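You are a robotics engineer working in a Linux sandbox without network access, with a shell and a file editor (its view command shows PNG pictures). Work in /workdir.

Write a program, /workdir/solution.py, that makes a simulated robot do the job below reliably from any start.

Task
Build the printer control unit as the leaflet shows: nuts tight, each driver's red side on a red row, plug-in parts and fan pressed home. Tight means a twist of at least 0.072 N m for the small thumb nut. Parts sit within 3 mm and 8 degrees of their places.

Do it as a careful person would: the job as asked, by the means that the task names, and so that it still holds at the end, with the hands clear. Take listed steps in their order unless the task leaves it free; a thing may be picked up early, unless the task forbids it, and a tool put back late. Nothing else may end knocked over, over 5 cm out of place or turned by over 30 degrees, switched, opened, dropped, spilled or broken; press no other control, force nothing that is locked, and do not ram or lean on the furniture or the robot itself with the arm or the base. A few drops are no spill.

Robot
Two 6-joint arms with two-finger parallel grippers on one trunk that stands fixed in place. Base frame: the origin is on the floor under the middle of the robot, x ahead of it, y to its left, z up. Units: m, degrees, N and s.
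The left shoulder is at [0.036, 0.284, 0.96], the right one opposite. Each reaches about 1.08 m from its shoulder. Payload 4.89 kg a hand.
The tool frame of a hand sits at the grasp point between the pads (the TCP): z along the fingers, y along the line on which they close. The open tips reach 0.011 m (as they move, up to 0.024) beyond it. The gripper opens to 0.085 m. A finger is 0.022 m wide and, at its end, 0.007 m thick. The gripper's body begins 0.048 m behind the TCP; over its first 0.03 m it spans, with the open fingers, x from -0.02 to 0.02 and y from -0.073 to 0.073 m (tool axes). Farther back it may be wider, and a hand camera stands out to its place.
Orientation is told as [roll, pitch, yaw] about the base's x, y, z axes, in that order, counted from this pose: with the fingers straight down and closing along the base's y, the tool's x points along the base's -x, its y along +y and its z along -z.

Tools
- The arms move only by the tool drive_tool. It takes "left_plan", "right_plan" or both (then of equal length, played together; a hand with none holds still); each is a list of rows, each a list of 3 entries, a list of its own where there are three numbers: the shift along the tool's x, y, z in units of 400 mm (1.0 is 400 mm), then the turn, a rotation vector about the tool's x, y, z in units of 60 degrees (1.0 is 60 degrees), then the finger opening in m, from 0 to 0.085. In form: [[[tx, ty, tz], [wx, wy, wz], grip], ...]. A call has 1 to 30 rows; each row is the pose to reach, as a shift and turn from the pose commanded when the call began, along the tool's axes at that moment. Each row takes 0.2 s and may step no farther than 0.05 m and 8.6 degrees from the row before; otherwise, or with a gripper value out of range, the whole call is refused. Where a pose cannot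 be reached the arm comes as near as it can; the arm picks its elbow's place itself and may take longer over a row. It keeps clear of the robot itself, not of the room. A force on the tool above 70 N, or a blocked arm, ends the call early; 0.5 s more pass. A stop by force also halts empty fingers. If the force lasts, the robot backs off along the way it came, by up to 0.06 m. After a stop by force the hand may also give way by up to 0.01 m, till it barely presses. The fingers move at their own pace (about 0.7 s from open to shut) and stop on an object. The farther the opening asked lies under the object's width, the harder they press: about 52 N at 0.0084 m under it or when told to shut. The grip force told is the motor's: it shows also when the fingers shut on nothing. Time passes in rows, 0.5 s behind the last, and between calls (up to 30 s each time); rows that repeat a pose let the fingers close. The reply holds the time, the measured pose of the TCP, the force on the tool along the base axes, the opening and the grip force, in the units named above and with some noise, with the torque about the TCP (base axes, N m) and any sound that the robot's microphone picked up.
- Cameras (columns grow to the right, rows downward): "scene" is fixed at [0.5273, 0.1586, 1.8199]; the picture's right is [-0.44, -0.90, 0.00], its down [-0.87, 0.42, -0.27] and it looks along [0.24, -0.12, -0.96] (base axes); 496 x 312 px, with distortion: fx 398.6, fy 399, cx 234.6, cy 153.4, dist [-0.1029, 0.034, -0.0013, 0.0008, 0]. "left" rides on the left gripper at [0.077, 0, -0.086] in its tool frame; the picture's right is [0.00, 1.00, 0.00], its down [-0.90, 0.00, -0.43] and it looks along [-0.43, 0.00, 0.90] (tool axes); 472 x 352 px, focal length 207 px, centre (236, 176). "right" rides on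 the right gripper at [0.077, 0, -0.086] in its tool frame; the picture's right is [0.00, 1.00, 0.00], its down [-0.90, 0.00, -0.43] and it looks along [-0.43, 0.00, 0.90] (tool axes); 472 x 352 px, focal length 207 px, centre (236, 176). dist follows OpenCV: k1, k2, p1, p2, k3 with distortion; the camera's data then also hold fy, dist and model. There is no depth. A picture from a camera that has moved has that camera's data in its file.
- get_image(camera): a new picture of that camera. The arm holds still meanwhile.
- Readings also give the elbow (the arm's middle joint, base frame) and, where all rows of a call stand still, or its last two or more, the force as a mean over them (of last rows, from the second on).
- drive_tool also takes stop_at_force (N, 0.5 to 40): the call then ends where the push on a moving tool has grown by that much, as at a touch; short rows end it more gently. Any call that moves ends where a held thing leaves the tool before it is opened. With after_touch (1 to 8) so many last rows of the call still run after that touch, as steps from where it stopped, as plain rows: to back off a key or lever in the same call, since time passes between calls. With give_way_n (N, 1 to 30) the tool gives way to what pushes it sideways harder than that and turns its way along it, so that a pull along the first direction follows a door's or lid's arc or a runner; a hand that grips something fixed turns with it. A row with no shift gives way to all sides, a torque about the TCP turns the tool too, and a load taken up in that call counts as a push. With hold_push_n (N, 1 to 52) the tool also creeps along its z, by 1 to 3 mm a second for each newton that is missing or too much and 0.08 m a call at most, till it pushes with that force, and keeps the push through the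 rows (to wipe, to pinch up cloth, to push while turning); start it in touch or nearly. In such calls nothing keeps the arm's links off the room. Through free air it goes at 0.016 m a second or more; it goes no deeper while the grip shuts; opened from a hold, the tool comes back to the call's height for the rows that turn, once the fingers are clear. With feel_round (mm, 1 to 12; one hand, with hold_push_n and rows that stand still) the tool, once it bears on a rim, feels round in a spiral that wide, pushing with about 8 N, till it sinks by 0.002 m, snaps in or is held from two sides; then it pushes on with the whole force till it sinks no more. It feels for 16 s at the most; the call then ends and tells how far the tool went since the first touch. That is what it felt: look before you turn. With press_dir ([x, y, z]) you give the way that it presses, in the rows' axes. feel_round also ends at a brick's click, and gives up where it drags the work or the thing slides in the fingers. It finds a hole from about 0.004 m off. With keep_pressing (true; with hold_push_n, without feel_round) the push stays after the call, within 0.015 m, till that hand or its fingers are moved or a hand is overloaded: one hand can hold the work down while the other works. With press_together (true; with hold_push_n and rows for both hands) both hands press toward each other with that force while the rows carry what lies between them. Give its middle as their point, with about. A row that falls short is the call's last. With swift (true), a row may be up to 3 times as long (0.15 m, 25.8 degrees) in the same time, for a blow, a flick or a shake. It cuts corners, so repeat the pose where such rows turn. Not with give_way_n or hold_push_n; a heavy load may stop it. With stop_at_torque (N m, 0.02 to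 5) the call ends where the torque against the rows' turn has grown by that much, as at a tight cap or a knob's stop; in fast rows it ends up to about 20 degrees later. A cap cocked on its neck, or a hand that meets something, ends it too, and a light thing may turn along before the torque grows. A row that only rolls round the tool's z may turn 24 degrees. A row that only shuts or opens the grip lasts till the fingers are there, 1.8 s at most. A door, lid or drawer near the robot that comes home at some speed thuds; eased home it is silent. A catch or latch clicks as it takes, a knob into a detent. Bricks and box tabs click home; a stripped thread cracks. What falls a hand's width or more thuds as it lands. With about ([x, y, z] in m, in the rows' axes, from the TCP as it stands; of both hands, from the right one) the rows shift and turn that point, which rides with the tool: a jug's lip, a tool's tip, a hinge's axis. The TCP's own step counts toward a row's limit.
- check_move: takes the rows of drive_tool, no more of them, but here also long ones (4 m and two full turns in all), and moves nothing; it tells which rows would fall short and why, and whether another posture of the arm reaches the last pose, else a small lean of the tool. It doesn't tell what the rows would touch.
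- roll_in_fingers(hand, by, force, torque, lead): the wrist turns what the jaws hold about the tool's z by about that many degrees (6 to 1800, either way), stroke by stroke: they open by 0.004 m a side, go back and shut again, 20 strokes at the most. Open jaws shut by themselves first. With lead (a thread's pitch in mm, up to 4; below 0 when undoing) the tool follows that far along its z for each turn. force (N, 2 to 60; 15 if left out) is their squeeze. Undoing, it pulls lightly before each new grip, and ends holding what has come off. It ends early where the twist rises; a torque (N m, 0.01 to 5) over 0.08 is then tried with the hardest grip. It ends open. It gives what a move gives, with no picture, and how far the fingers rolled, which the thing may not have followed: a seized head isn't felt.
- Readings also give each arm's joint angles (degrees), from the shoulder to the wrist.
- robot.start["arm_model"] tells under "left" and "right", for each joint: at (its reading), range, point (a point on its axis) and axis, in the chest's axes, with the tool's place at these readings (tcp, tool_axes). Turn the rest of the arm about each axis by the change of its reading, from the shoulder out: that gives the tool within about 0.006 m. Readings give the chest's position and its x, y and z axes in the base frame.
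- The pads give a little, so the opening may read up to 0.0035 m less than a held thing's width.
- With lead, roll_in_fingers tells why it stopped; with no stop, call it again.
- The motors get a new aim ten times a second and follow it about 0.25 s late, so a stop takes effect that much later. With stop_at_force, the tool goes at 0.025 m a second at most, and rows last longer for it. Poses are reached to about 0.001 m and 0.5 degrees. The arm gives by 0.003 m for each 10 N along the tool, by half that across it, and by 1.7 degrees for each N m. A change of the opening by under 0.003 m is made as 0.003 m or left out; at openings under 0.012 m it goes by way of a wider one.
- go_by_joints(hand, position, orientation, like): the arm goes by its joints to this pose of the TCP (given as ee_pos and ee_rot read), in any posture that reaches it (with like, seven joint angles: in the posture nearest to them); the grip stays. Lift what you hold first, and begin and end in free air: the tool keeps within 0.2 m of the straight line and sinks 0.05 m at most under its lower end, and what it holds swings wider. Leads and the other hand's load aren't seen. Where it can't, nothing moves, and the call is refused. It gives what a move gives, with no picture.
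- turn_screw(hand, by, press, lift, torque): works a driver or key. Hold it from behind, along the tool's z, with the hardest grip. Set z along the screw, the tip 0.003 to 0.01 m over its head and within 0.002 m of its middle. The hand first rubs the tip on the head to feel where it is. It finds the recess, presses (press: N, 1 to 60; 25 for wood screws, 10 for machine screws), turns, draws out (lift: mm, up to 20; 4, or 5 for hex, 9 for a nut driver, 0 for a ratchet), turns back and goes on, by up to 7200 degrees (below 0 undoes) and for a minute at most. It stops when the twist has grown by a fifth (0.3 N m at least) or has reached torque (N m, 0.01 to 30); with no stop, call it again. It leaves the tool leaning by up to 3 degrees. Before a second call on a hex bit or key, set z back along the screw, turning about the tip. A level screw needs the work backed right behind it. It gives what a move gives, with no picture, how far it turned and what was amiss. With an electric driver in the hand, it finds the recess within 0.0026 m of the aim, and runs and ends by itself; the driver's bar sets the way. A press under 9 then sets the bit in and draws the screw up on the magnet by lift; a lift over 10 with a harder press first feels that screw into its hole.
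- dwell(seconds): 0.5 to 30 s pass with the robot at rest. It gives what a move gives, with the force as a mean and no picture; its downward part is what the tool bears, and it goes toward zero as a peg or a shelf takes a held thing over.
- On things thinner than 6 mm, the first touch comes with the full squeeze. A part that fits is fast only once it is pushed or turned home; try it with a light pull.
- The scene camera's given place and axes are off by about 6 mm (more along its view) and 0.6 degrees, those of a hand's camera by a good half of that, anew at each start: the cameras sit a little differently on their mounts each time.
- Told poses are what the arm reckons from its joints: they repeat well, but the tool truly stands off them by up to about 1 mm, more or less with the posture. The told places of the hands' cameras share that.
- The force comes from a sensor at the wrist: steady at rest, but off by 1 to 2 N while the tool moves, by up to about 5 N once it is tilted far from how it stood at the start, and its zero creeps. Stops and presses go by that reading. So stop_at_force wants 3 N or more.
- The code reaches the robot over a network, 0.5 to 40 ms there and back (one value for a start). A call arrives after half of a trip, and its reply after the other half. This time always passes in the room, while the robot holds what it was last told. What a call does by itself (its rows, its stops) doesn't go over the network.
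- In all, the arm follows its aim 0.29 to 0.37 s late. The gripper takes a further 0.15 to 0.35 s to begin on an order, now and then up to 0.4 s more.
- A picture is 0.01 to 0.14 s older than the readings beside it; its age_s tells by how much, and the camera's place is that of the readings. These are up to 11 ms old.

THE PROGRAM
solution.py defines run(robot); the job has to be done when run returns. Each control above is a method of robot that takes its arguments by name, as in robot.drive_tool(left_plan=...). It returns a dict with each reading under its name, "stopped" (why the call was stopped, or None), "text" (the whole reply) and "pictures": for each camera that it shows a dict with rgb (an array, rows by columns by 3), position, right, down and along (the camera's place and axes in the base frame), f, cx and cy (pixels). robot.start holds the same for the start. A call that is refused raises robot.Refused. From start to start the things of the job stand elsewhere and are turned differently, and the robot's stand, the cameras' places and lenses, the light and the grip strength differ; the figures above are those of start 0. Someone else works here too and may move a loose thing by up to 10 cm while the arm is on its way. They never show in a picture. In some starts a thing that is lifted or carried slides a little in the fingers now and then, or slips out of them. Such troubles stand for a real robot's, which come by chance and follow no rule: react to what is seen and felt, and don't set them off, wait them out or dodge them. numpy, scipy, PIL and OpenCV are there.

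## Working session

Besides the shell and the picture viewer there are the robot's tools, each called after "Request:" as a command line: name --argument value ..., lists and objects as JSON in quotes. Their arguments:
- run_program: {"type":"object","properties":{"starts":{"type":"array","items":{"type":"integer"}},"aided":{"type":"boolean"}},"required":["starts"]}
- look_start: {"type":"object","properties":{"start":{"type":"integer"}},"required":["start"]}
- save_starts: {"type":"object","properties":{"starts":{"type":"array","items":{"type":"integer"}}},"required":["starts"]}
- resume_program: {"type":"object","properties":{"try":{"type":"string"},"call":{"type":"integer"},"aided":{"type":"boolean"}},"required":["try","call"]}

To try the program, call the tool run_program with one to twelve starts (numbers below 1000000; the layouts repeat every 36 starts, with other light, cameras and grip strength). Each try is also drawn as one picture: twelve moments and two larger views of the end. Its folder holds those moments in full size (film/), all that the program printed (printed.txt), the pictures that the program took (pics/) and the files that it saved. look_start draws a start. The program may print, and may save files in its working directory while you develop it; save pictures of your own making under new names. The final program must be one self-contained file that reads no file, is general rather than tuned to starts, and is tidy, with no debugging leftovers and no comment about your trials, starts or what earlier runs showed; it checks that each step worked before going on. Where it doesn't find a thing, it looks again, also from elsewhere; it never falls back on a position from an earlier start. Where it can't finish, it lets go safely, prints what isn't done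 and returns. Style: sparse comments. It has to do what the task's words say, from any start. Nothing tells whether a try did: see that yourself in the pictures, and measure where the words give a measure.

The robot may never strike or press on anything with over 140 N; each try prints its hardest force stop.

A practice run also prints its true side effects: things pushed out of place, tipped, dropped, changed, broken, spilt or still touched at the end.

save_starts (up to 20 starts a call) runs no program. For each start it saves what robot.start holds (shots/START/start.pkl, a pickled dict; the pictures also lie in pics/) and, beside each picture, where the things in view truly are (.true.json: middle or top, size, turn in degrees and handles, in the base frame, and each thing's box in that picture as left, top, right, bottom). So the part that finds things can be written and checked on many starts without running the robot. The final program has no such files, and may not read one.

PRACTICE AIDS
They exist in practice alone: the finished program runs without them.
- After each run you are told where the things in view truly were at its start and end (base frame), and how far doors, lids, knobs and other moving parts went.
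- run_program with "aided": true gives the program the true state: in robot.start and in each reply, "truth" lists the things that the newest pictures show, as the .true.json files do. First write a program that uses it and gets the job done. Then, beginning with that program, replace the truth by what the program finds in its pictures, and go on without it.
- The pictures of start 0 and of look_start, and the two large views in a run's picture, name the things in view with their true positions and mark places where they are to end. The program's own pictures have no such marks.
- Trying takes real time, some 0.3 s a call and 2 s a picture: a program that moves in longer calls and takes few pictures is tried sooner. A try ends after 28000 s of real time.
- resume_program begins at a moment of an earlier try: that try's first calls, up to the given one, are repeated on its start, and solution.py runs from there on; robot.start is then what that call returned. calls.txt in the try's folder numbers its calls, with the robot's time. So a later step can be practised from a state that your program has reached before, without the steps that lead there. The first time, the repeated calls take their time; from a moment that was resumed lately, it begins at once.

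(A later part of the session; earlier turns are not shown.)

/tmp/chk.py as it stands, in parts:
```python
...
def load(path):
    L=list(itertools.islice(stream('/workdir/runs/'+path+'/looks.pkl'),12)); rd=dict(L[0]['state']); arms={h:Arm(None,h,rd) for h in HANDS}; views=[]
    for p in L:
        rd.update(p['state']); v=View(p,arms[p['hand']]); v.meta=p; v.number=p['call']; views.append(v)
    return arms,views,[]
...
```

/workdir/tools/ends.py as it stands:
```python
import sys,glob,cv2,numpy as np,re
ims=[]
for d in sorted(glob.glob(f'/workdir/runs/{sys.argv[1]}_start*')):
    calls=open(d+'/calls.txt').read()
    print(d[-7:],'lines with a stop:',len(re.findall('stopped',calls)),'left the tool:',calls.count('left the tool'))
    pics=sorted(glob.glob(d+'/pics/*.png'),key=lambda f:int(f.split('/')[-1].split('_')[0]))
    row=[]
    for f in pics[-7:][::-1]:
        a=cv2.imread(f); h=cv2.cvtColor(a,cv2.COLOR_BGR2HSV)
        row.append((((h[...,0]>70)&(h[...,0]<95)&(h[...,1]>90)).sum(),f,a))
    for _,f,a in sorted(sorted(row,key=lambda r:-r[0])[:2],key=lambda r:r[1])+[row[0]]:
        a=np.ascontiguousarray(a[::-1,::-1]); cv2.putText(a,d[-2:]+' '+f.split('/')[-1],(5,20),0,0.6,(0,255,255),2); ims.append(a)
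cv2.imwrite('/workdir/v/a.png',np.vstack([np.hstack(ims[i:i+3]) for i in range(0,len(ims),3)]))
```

View /workdir/v/a.png

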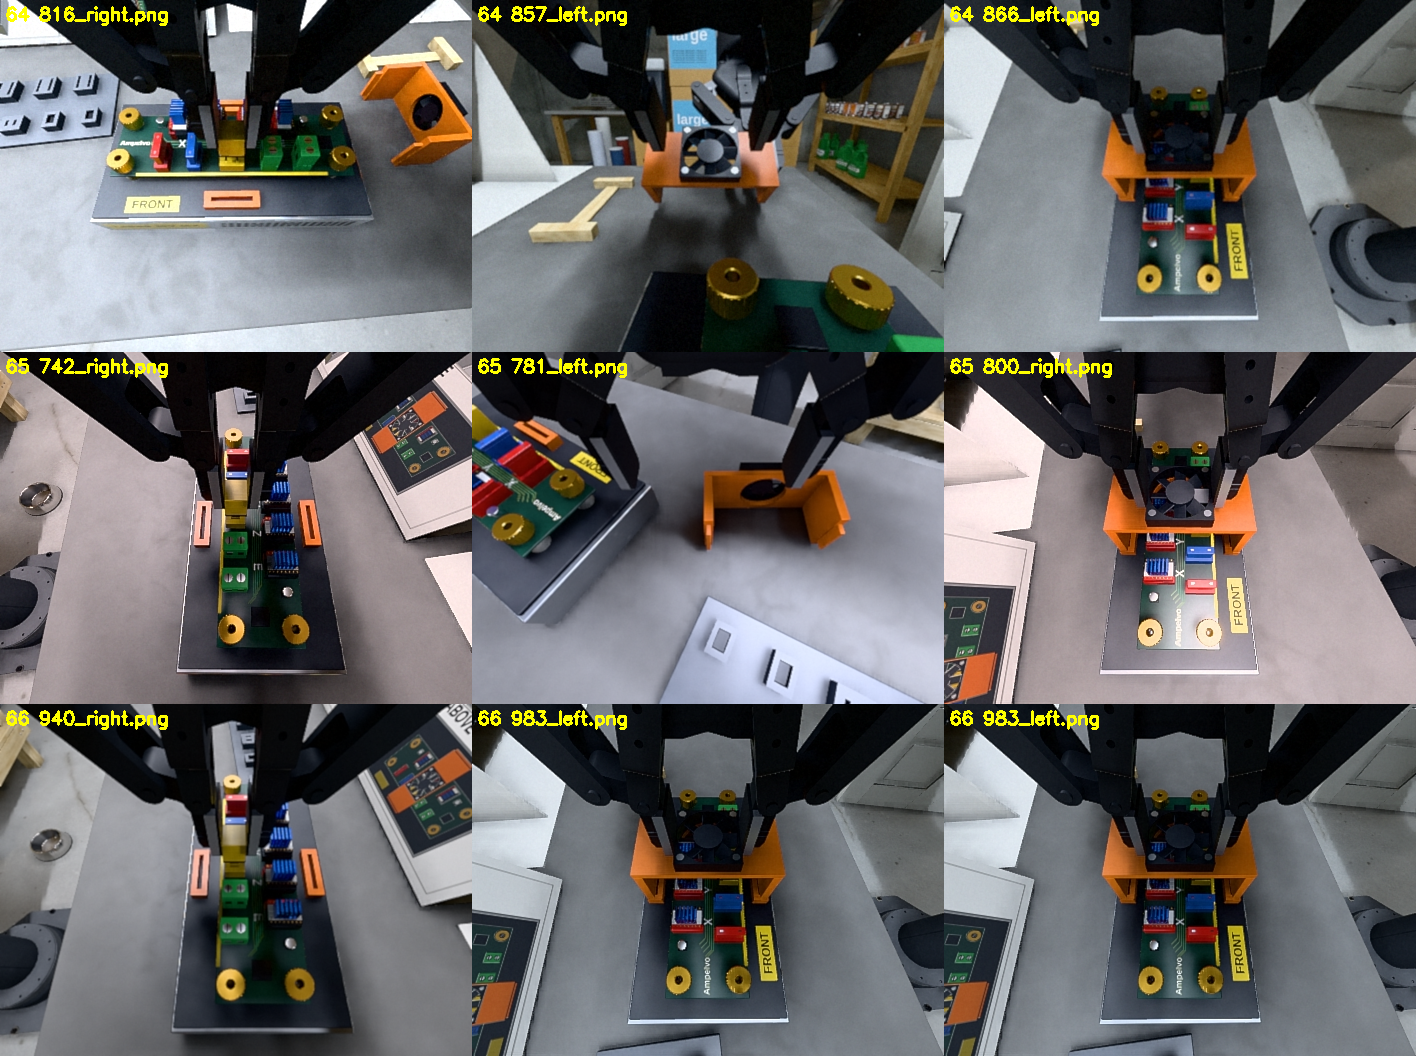

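Request:
run_program --starts '[67,68,69]'

```text
start 67: the program ran to its end; ended at 2041 s after 734 calls; force stops 0; side effects: none; picture: runs/042_start67/film.png
truly, at the start (base frame, m): power supply middle [0.853, 0.009, 0.758], turned -88.0 degrees; printer mainboard middle [0.933, -0.216, 0.747], turned -91.0 degrees; nylon standoff middle [0.684, 0.056, 0.736], turned 115.0 degrees; nylon standoff middle [0.943, 0.153, 0.736], turned 136.0 degrees; nylon standoff middle [0.676, 0.227, 0.736], turned -172.0 degrees; nylon standoff middle [0.747, 0.12, 0.736], turned -148.0 degrees; small thumb nut middle [0.803, -0.204, 0.736], turned 51.0 degrees; small thumb nut middle [0.746, -0.185, 0.736], turned -57.0 degrees; small thumb nut middle [0.721, 0.085, 0.736], turned -102.0 degrees; stepper driver middle [0.894, 0.431, 0.737], turned 30.0 degrees; stepper driver middle [0.756, 0.22, 0.737], turned -129.0 degrees; stepper driver middle [0.836, 0.427, 0.737], turned 110.0 degrees; stepper driver middle [0.712, 0.139, 0.737], turned 4.0 degrees; red fuse middle [0.757, 0.279, 0.732], turned 18.0 degrees; blue fuse middle [0.65, 0.158, 0.732], turned 119.0 degrees; yellow relay middle [0.692, 0.324, 0.737], turned -26.0 degrees
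truly, at the end (base frame, m): power supply middle [0.809, -0.029, 0.758], turned -88.0 degrees; printer mainboard middle [0.808, -0.029, 0.783], turned -88.0 degrees; nylon standoff middle [0.831, -0.107, 0.772], turned 116.0 degrees; nylon standoff middle [0.793, -0.108, 0.772], turned 176.0 degrees; small thumb nut middle [0.825, 0.051, 0.785], turned 99.0 degrees; small thumb nut middle [0.793, -0.108, 0.785], turned -77.0 degrees; small thumb nut middle [0.787, 0.049, 0.785], turned -120.0 degrees; small thumb nut middle [0.831, -0.107, 0.785], turned 18.0 degrees; stepper driver middle [0.824, -0.068, 0.793], turned -88.0 degrees; stepper driver middle [0.824, -0.042, 0.793], turned -88.0 degrees; stepper driver middle [0.823, -0.016, 0.793], turned -88.0 degrees; blue fuse middle [0.793, -0.003, 0.791], turned 92.0 degrees; yellow relay middle [0.792, -0.03, 0.795], turned 92.0 degrees; green terminal plug middle [0.793, -0.057, 0.792], turned 92.0 degrees; green terminal plug middle [0.793, -0.081, 0.791], turned 92.0 degrees; orange fan bridge middle [0.809, -0.029, 0.796], turned -88.0 degrees
The control unit is built.

start 68: the program ran to its end; ended at 2252 s after 820 calls; force stops 0; side effects: none; picture: runs/042_start68/film.png
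truly, at the start (base frame, m): power supply middle [0.918, -0.031, 0.758], turned -97.0 degrees; printer mainboard middle [0.959, -0.264, 0.747], turned -103.0 degrees; nylon standoff middle [0.99, 0.128, 0.736], turned -115.0 degrees; nylon standoff middle [0.923, 0.41, 0.736], turned -155.0 degrees; nylon standoff middle [0.835, 0.115, 0.736], turned 68.0 degrees; nylon standoff middle [0.948, 0.375, 0.736], turned -13.0 degrees; small thumb nut middle [0.796, -0.337, 0.736], turned 92.0 degrees; small thumb nut middle [0.795, 0.048, 0.736], turned -107.0 degrees; small thumb nut middle [0.841, -0.208, 0.736], turned -109.0 degrees; small thumb nut middle [0.825, -0.245, 0.736], turned 105.0 degrees; stepper driver middle [0.824, 0.153, 0.737], turned -115.0 degrees; stepper driver middle [0.825, 0.311, 0.737], turned -108.0 degrees; stepper driver middle [0.75, 0.335, 0.737], turned -110.0 degrees; stepper driver middle [0.723, 0.194, 0.737], turned 2.0 degrees; red fuse middle [0.806, 0.423, 0.732], turned 21.0 degrees; blue fuse middle [0.778, 0.186, 0.732], turned -134.0 degrees
truly, at the end (base frame, m): power supply middle [0.786, -0.015, 0.758], turned -98.0 degrees; printer mainboard middle [0.787, -0.015, 0.783], turned -98.0 degrees; nylon standoff middle [0.794, -0.095, 0.772], turned -127.0 degrees; nylon standoff middle [0.757, -0.09, 0.772], turned -42.0 degrees; small thumb nut middle [0.816, 0.06, 0.785], turned 84.0 degrees; small thumb nut middle [0.779, 0.066, 0.785], turned -109.0 degrees; small thumb nut middle [0.794, -0.096, 0.786], turned -135.0 degrees; small thumb nut middle [0.756, -0.091, 0.785], turned 103.0 degrees; stepper driver middle [0.807, 0.021, 0.793], turned -99.0 degrees; stepper driver middle [0.796, -0.056, 0.793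], turned -99.0 degrees; green terminal plug middle [0.763, -0.063, 0.791], turned 82.0 degrees; green terminal plug middle [0.766, -0.039, 0.791], turned -98.0 degrees; orange fan bridge middle [0.786, -0.015, 0.796], turned 82.0 degrees; black crank handle middle [0.78, 0.55, 0.743], turned -90.0 degrees; large thumb nut middle [0.77, 0.61, 0.737], turned -90.0 degrees; blue bobbin middle [0.86, 0.55, 0.746], turned -90.0 degrees
The control unit is built.

start 69: the program ran to its end; ended at 2254 s after 816 calls; force stops 0; side effects: none; picture: runs/042_start69/film.png
truly, at the start (base frame, m): power supply middle [0.86, 0.0, 0.758], turned -90.0 degrees; printer mainboard middle [0.869, -0.257, 0.747], turned -93.0 degrees; nylon standoff middle [0.701, 0.178, 0.736], turned 93.0 degrees; nylon standoff middle [0.758, 0.151, 0.736], turned 28.0 degrees; nylon standoff middle [0.745, 0.181, 0.736], turned -90.0 degrees; nylon standoff middle [0.671, 0.36, 0.736], turned 151.0 degrees; small thumb nut middle [0.722, -0.046, 0.736], turned 160.0 degrees; small thumb nut middle [0.761, -0.279, 0.736], turned -179.0 degrees; small thumb nut middle [0.773, -0.177, 0.736], turned -172.0 degrees; small thumb nut middle [0.67, -0.041, 0.736], turned 46.0 degrees; stepper driver middle [0.676, 0.137, 0.737], turned 151.0 degrees; stepper driver middle [0.8, 0.434, 0.737], turned 64.0 degrees; stepper driver middle [0.859, 0.139, 0.74], turned -146.0 degrees; stepper driver middle [0.776, 0.315, 0.737], turned -176.0 degrees; red fuse middle [0.881, 0.221, 0.737], turned -70.0 degrees; blue fuse middle [0.753, 0.07, 0.732], turned -88.0 degrees
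truly, at the end (base frame, m): power supply middle [0.816, -0.001, 0.758], turned -91.0 degrees; printer mainboard middle [0.816, -0.001, 0.783], turned -92.0 degrees; nylon standoff middle [0.834, -0.08, 0.772], turned 114.0 degrees; nylon standoff middle [0.795, -0.079, 0.772], turned 24.0 degrees; nylon standoff middle [0.798, 0.078, 0.772], turned 144.0 degrees; small thumb nut middle [0.836, 0.078, 0.785], turned 173.0 degrees; small thumb nut middle [0.795, -0.079, 0.785], turned 174.0 degrees; small thumb nut middle [0.833, -0.08, 0.785], turned -177.0 degrees; small thumb nut middle [0.798, 0.079, 0.785], turned 109.0 degrees; stepper driver middle [0.831, 0.037, 0.793], turned -92.0 degrees; stepper driver middle [0.829, -0.041, 0.793], turned -92.0 degrees; green terminal plug middle [0.798, -0.028, 0.791], turned 88.0 degrees; green terminal plug middle [0.797, -0.052, 0.791], turned -91.0 degrees; orange fan bridge middle [0.816, -0.001, 0.796], turned 89.0 degrees; blue bobbin middle [0.81, 0.55, 0.746], turned -90.0 degrees; red hand wheel middle [0.81, 0.65, 0.743], turned -90.0 degrees
The control unit is built.
```

```bash
cd /workdir; cmp solution.py /tmp/final_v1.py && echo same; for d in runs/04[012]_start*; do cmp -s $d/solution.py solution.py && echo -n "ok "; done; echo; python3 tools/ends.py 042 >/dev/null; cat runs/042_start*/printed.txt; for d in runs/04[012]_start*; do echo $d pics $(ls $d/pics/*.png | wc -l) rolls $(grep -c roll_in $d/calls.txt); done
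```

```text
same
ok ok ok ok ok ok ok ok ok ok 
The control unit is built.
The control unit is built.
The control unit is built.
runs/040_start60 pics 101 rolls 16
runs/040_start61 pics 118 rolls 17
runs/040_start62 pics 106 rolls 18
runs/040_start63 pics 106 rolls 16
runs/041_start64 pics 108 rolls 17
runs/041_start65 pics 101 rolls 17
runs/041_start66 pics 129 rolls 16
runs/042_start67 pics 101 rolls 16
runs/042_start68 pics 109 rolls 16
runs/042_start69 pics 111 rolls 17
```

View /workdir/v/a.png

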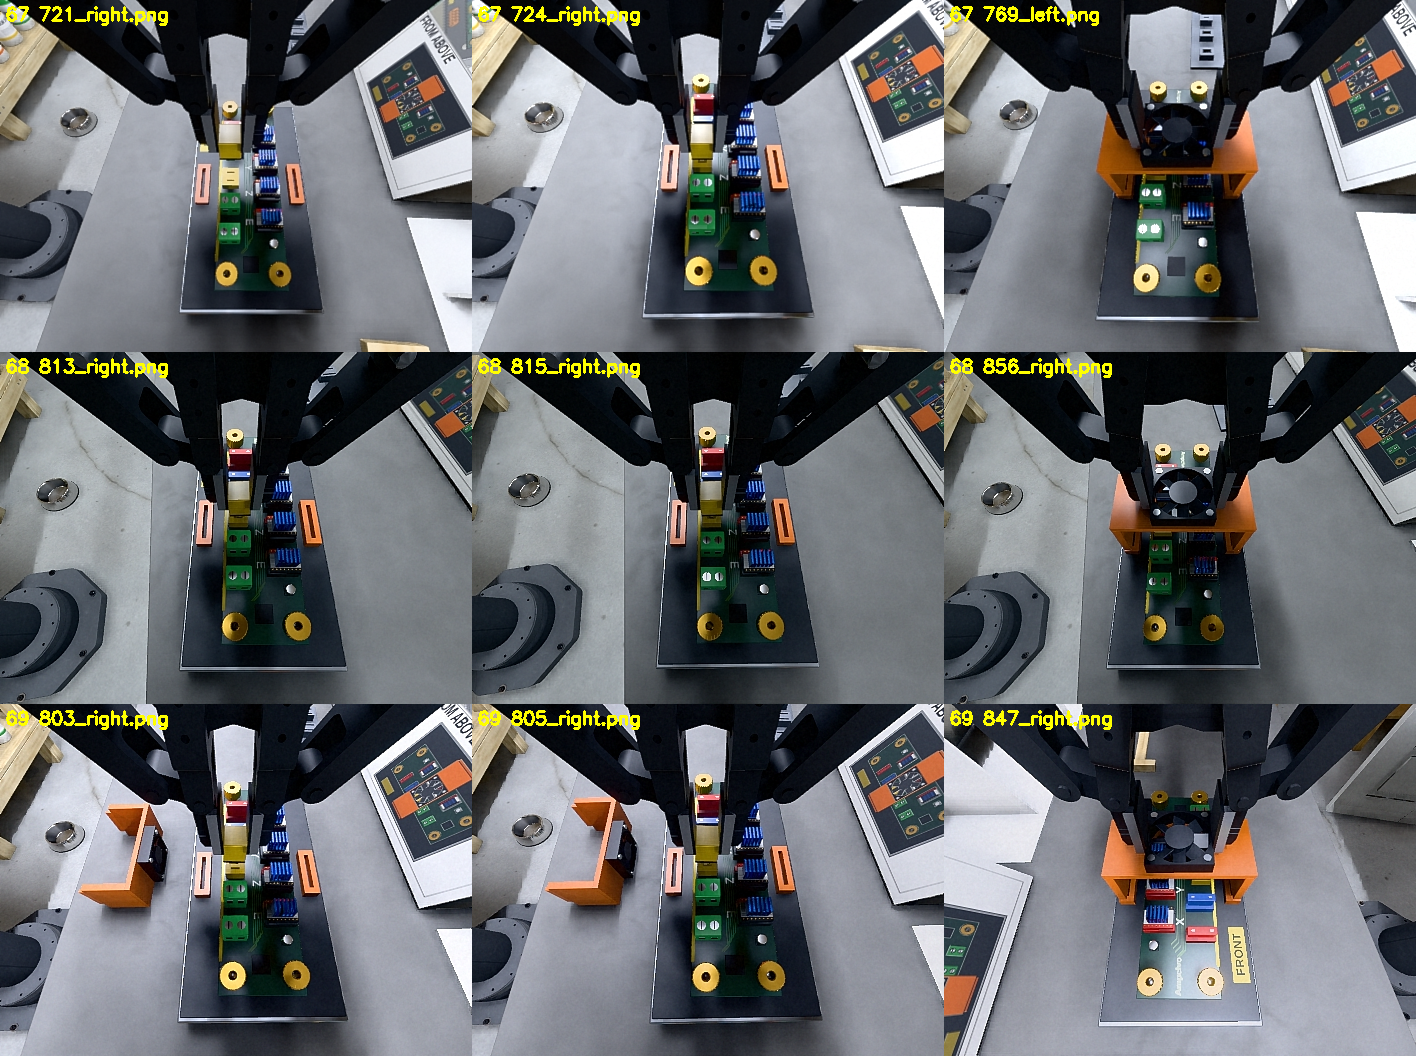

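```bash
cd /workdir; python3 - <<'E'
import cv2,glob,numpy as np,json
ims=[cv2.imread(glob.glob(f'runs/04*_start{s}/film.png')[0])[600:] for s in (61,64,66)]
cv2.imwrite('v/b.png',np.vstack(ims))
# enlargements of the driver rows, from the pictures nearest to them after all four are in
ends={60:(0.837,0.005),62:(0.784,-0.025),67:(0.808,-0.029),68:(0.787,-0.015),69:(0.816,-0.001)}
rows=[]
for s,(x,y) in ends.items():
    fs=sorted(glob.glob(f'runs/04*_start{s}/pics/*.json'),key=lambda f:int(f.split('/')[-1].split('_')[0]))[-32:]
    c=[]
    for f in fs:
        d=json.load(open(f)); p=np.array([x+0.0145,y,0.792])-d['position']; z=p@d['along']
        if z<0.05: continue
        u,v=d['cx']+d['f']*(p@d['right'])/z,d['cy']+d['f']*(p@d['down'])/z
        if 70<u<400 and 70<v<280 and z<0.2: c.append((z,np.sign(p[1]),u,v,f))
    pick=[]
    for side in (1,-1):
        k=sorted([e for e in c if e[1]==side],key=lambda e:e[3])
        pick+=k[:2]
    pick=(pick+[e for e in c if e not in pick])[:4]
    row=[]
    for z,_,u,v,f in pick:
        a=cv2.imread(f[:-5]+'.png')[int(v)-65:int(v)+65,int(u)-65:int(u)+65][::-1,::-1]
        a=cv2.convertScaleAbs(cv2.resize(a,(340,340),interpolation=cv2.INTER_CUBIC),alpha=1.5)
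        cv2.putText(a,f'{s} '+f.split('/')[-1][:3],(5,20),0,0.6,(0,255,255),2); row.append(a)
    while len(row)<4: row.append(np.zeros((340,340,3),np.uint8))
    rows.append(np.hstack(row))
cv2.imwrite('v/a.png',np.vstack(rows))
E
```

```text
(no output)
```

View /workdir/v/b.png

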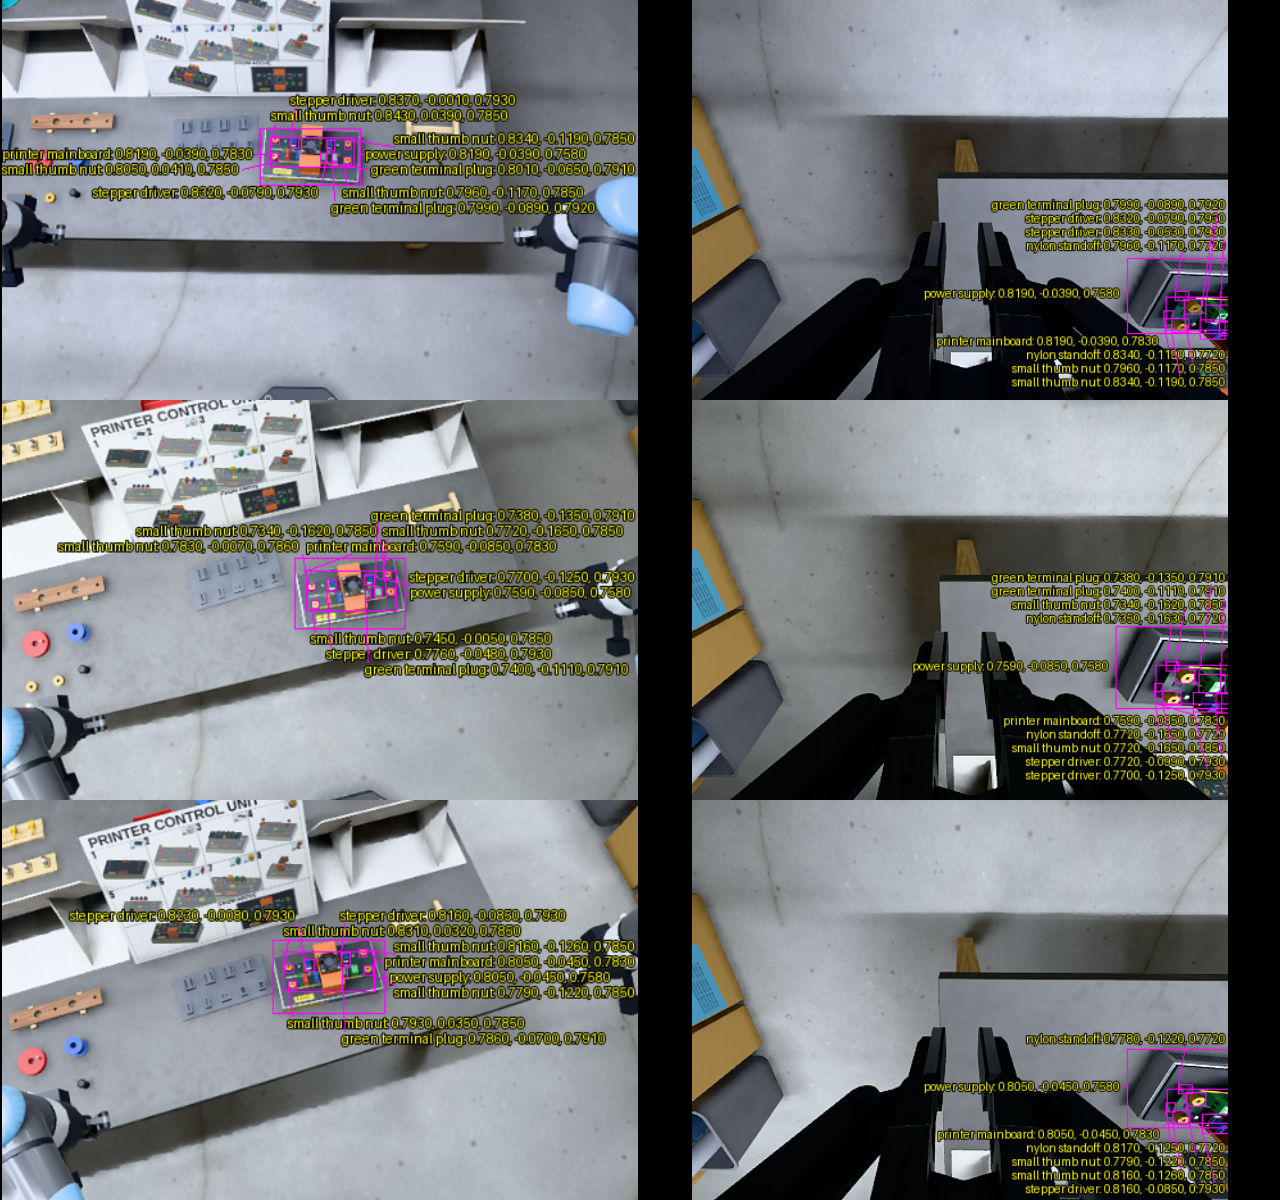

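View /workdir/v/a.png

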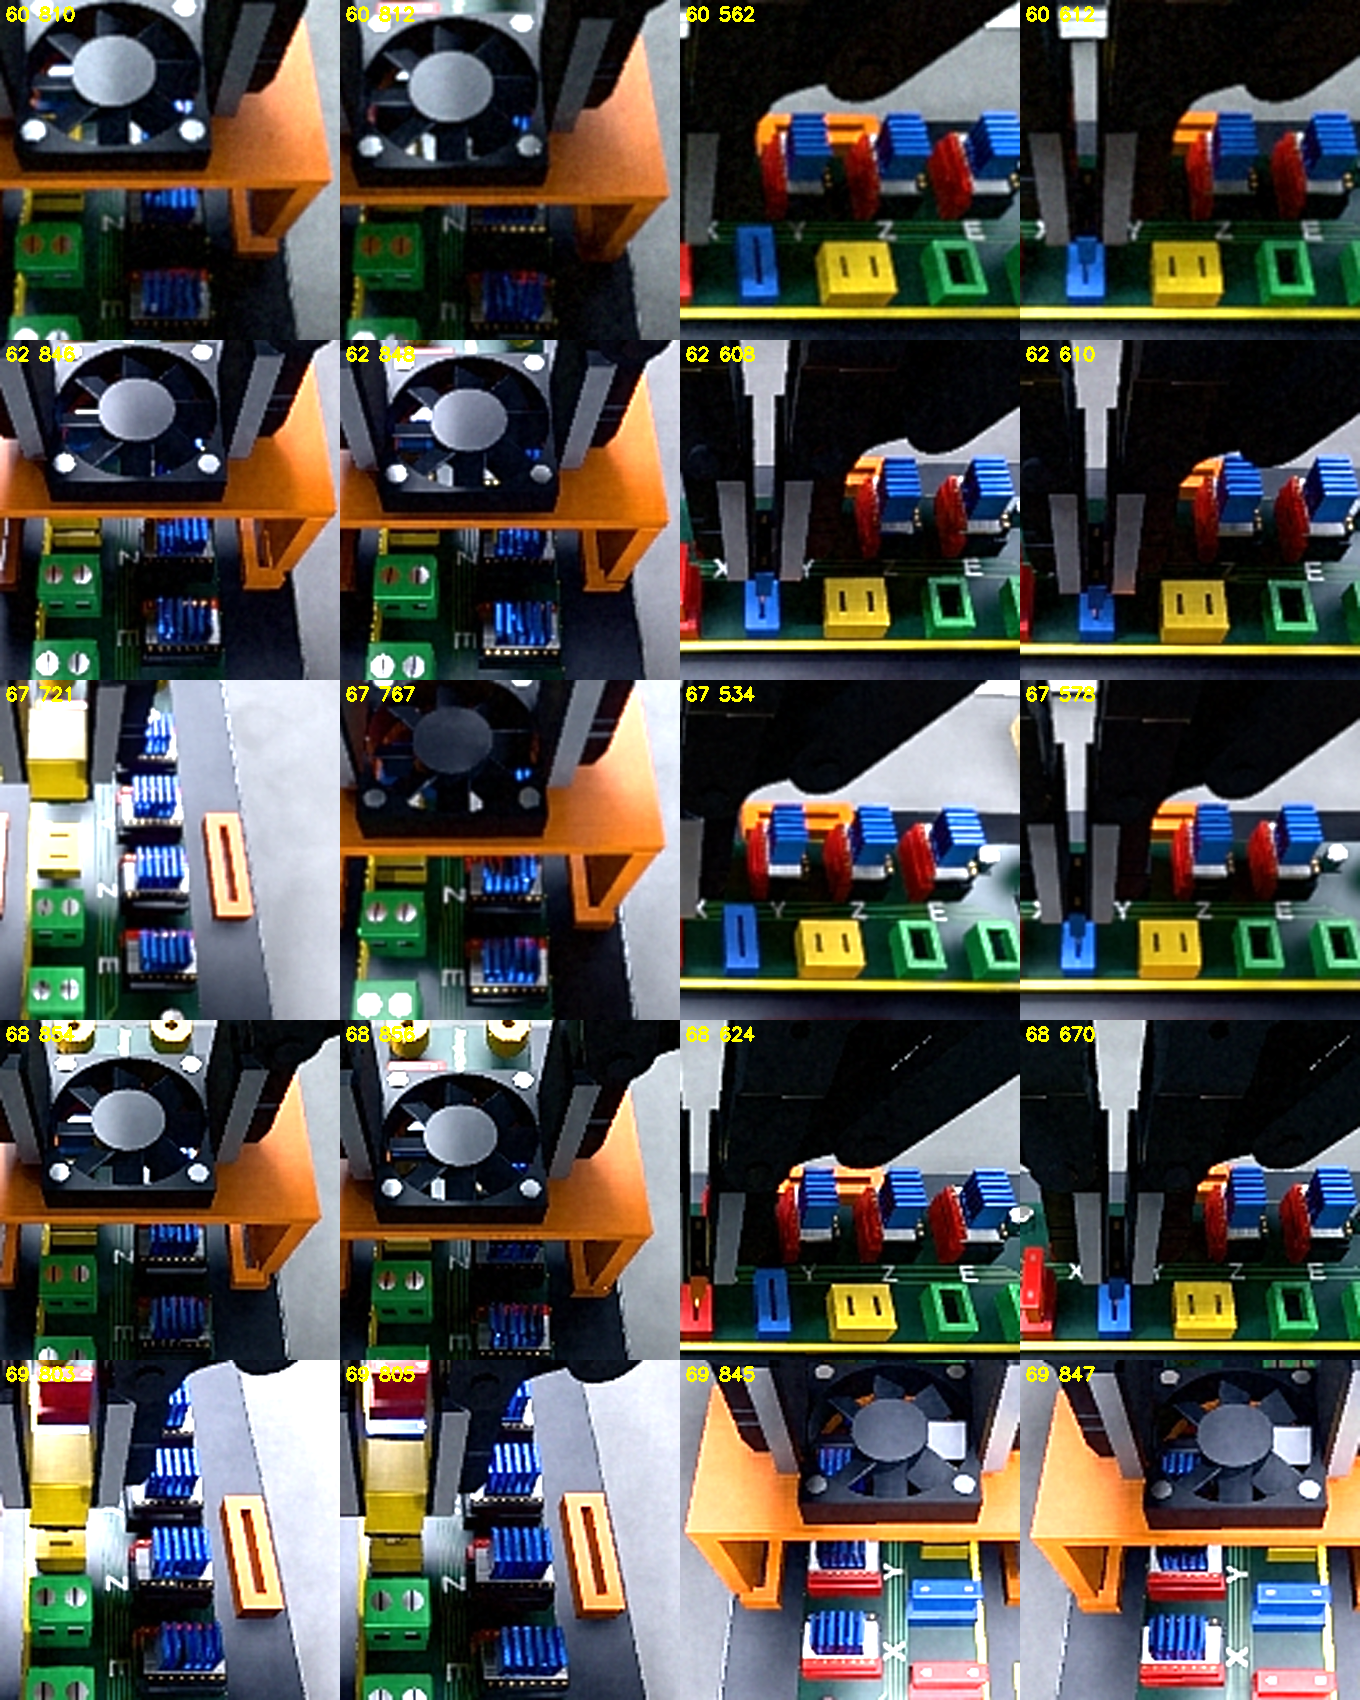

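```bash
cd /workdir; python3 - <<'E'
import cv2,glob,numpy as np,json
key=lambda f:int(f.split('/')[-1].split('_')[0])
row=[]
for s,(x,y) in {60:(0.8515,0.044),67:(0.8215,0.010)}.items():
    c=[]
    for f in sorted(glob.glob(f'runs/04*_start{s}/pics/*.json'),key=key):
        d=json.load(open(f)); p=np.array([x,y,0.792])-d['position']; z=p@d['along']
        if z<0.05 or key(f)<340: continue
        u,v=d['cx']+d['f']*(p@d['right'])/z,d['cy']+d['f']*(p@d['down'])/z
        if 45<u<425 and 45<v<305 and z<0.22:
            a=cv2.imread(f[:-5]+'.png')[int(v)-45:int(v)+45,int(u)-45:int(u)+45][::-1,::-1]
            m=a[35:55,35:55].astype(int); c.append(((m[...,0]-m[...,2]>50).sum(),f,a))
    for _,f,a in sorted(c,key=lambda e:-e[0])[:4]:
        a=cv2.convertScaleAbs(cv2.resize(a,(300,300),interpolation=cv2.INTER_CUBIC),alpha=1.4); cv2.putText(a,f'{s} {key(f)}',(5,20),0,0.6,(0,255,255),2); row.append(a)
cv2.imwrite('v/a.png',np.vstack([np.hstack(row[:4]),np.hstack(row[4:8])]))
for s in (66,61):
    ims=[]
    for f in sorted(glob.glob(f'runs/04*_start{s}/pics/*.png'),key=key)[15:]:
        a=np.ascontiguousarray(cv2.imread(f)[::-1,::-1][50:250,136:336]); a=cv2.resize(a,(140,140),interpolation=cv2.INTER_AREA)
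        cv2.putText(a,f'{key(f)}{f.split("_")[-1][0]}',(2,13),0,0.45,(0,255,255),1); ims.append(a)
    while len(ims)%12: ims.append(ims[0]*0)
    cv2.imwrite(f'v/s{s}.png',np.vstack([np.hstack(ims[i:i+12]) for i in range(0,len(ims),12)]))
E
```

```text
(no output)
```

View /workdir/v/a.png

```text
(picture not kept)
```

View /workdir/v/s66.png

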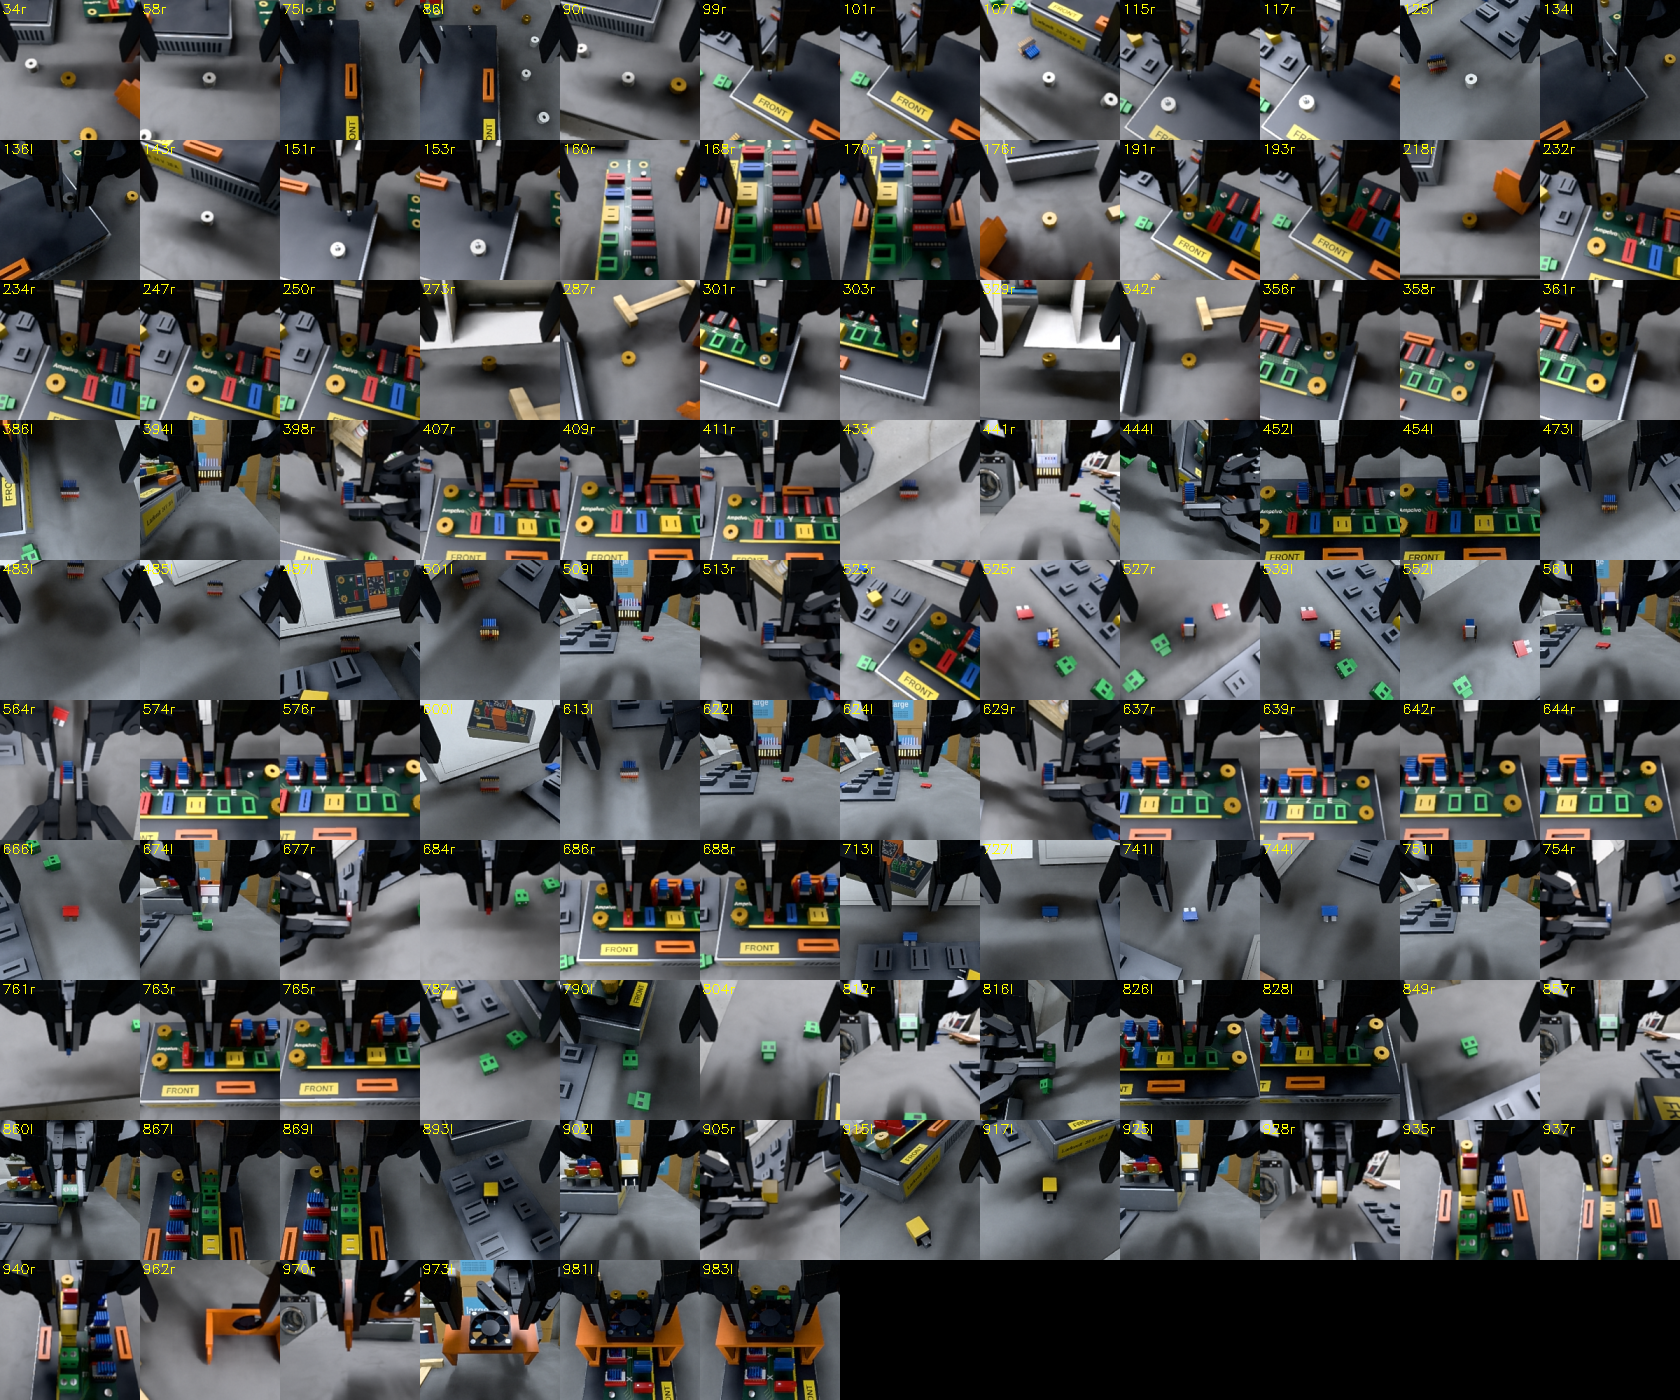

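View /workdir/v/s61.png

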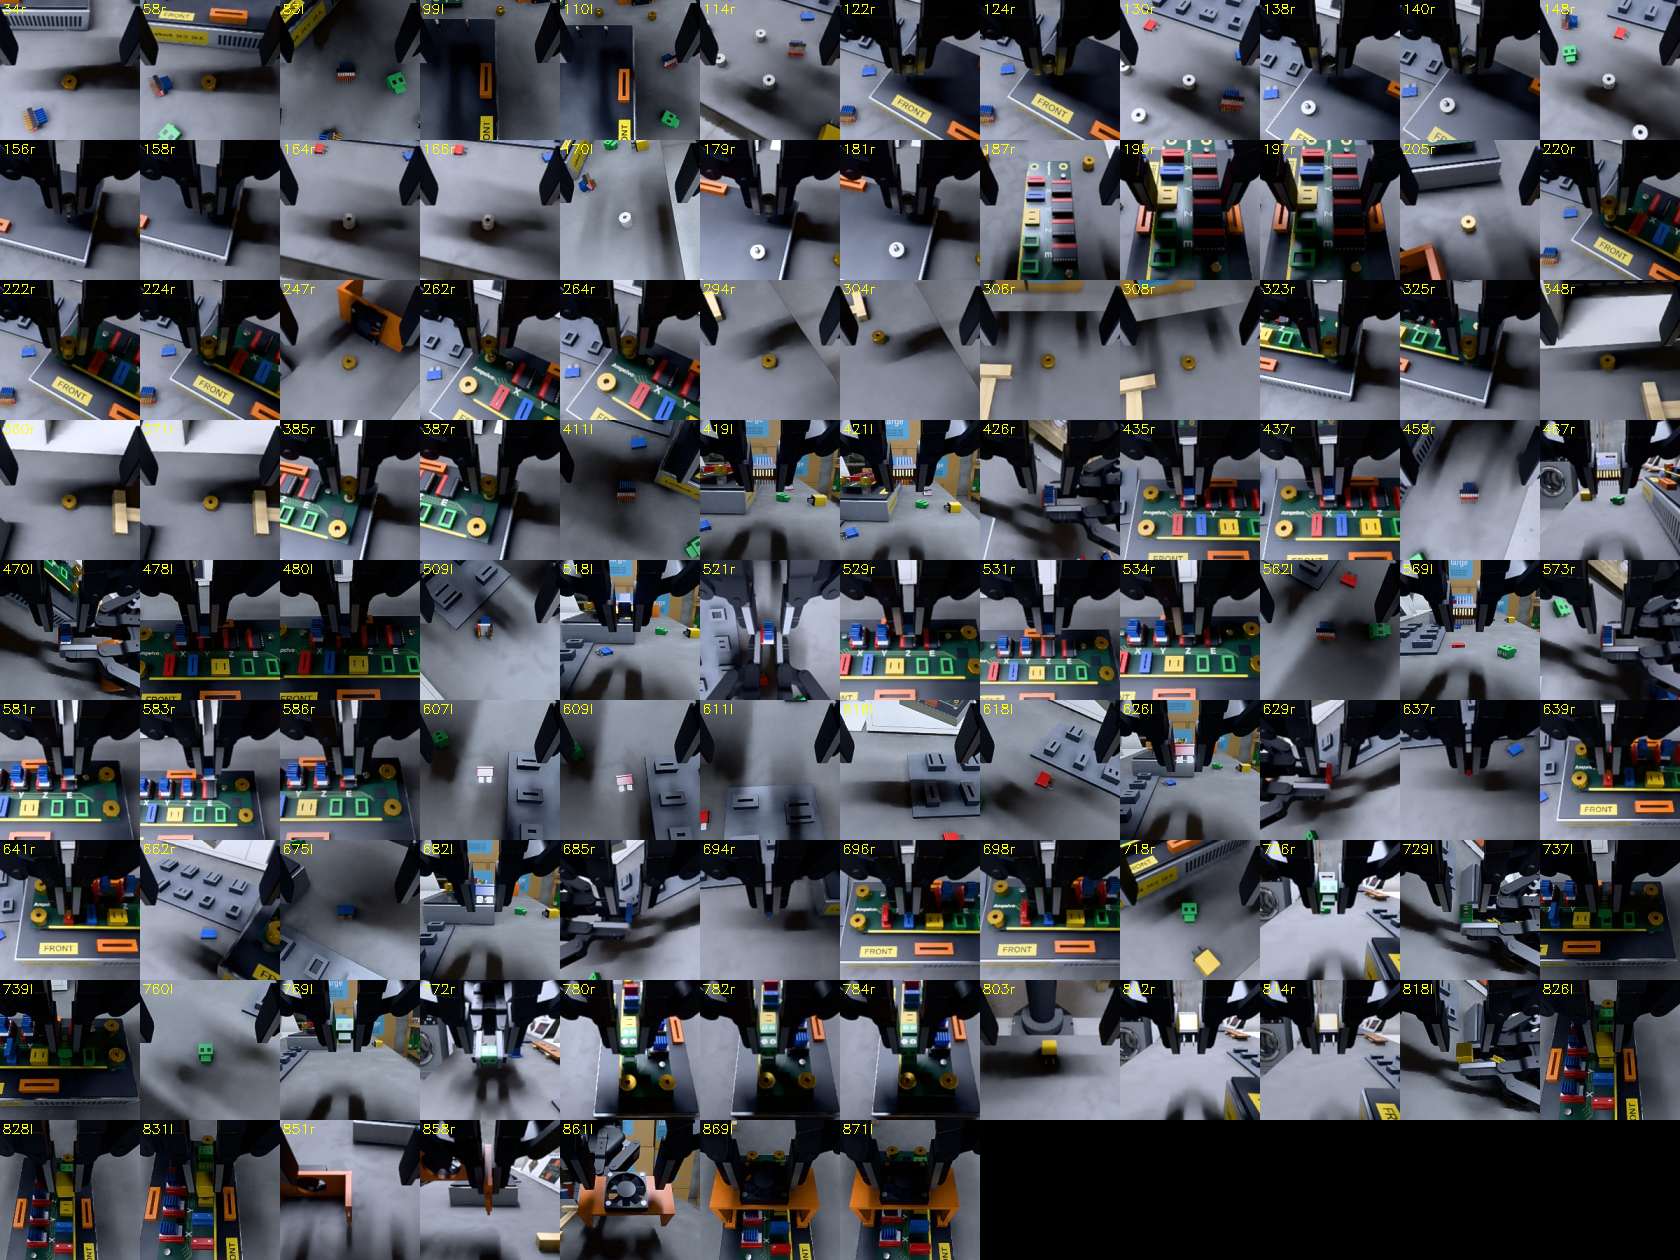

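```bash
cd /workdir; python3 - <<'E'
import cv2,glob,numpy as np
key=lambda f:int(f.split('/')[-1].split('_')[0])
for pair in ((60,62),(63,64),(65,67),(68,69)):
    ims=[]
    for s in pair:
        for f in sorted(glob.glob(f'runs/04*_start{s}/pics/*.png'),key=key)[15:]:
            a=np.ascontiguousarray(cv2.imread(f)[::-1,::-1][60:240,146:326]); a=cv2.resize(a,(112,112),interpolation=cv2.INTER_AREA)
            cv2.putText(a,f'{s}:{key(f)}{f.split("_")[-1][0]}',(2,12),0,0.4,(0,255,255),1); ims.append(a)
        while len(ims)%15: ims.append(ims[0]*0)
    cv2.imwrite(f'v/s{pair[0]}.png',np.vstack([np.hstack(ims[i:i+15]) for i in range(0,len(ims),15)]))
E
```

```text
(no output)
```

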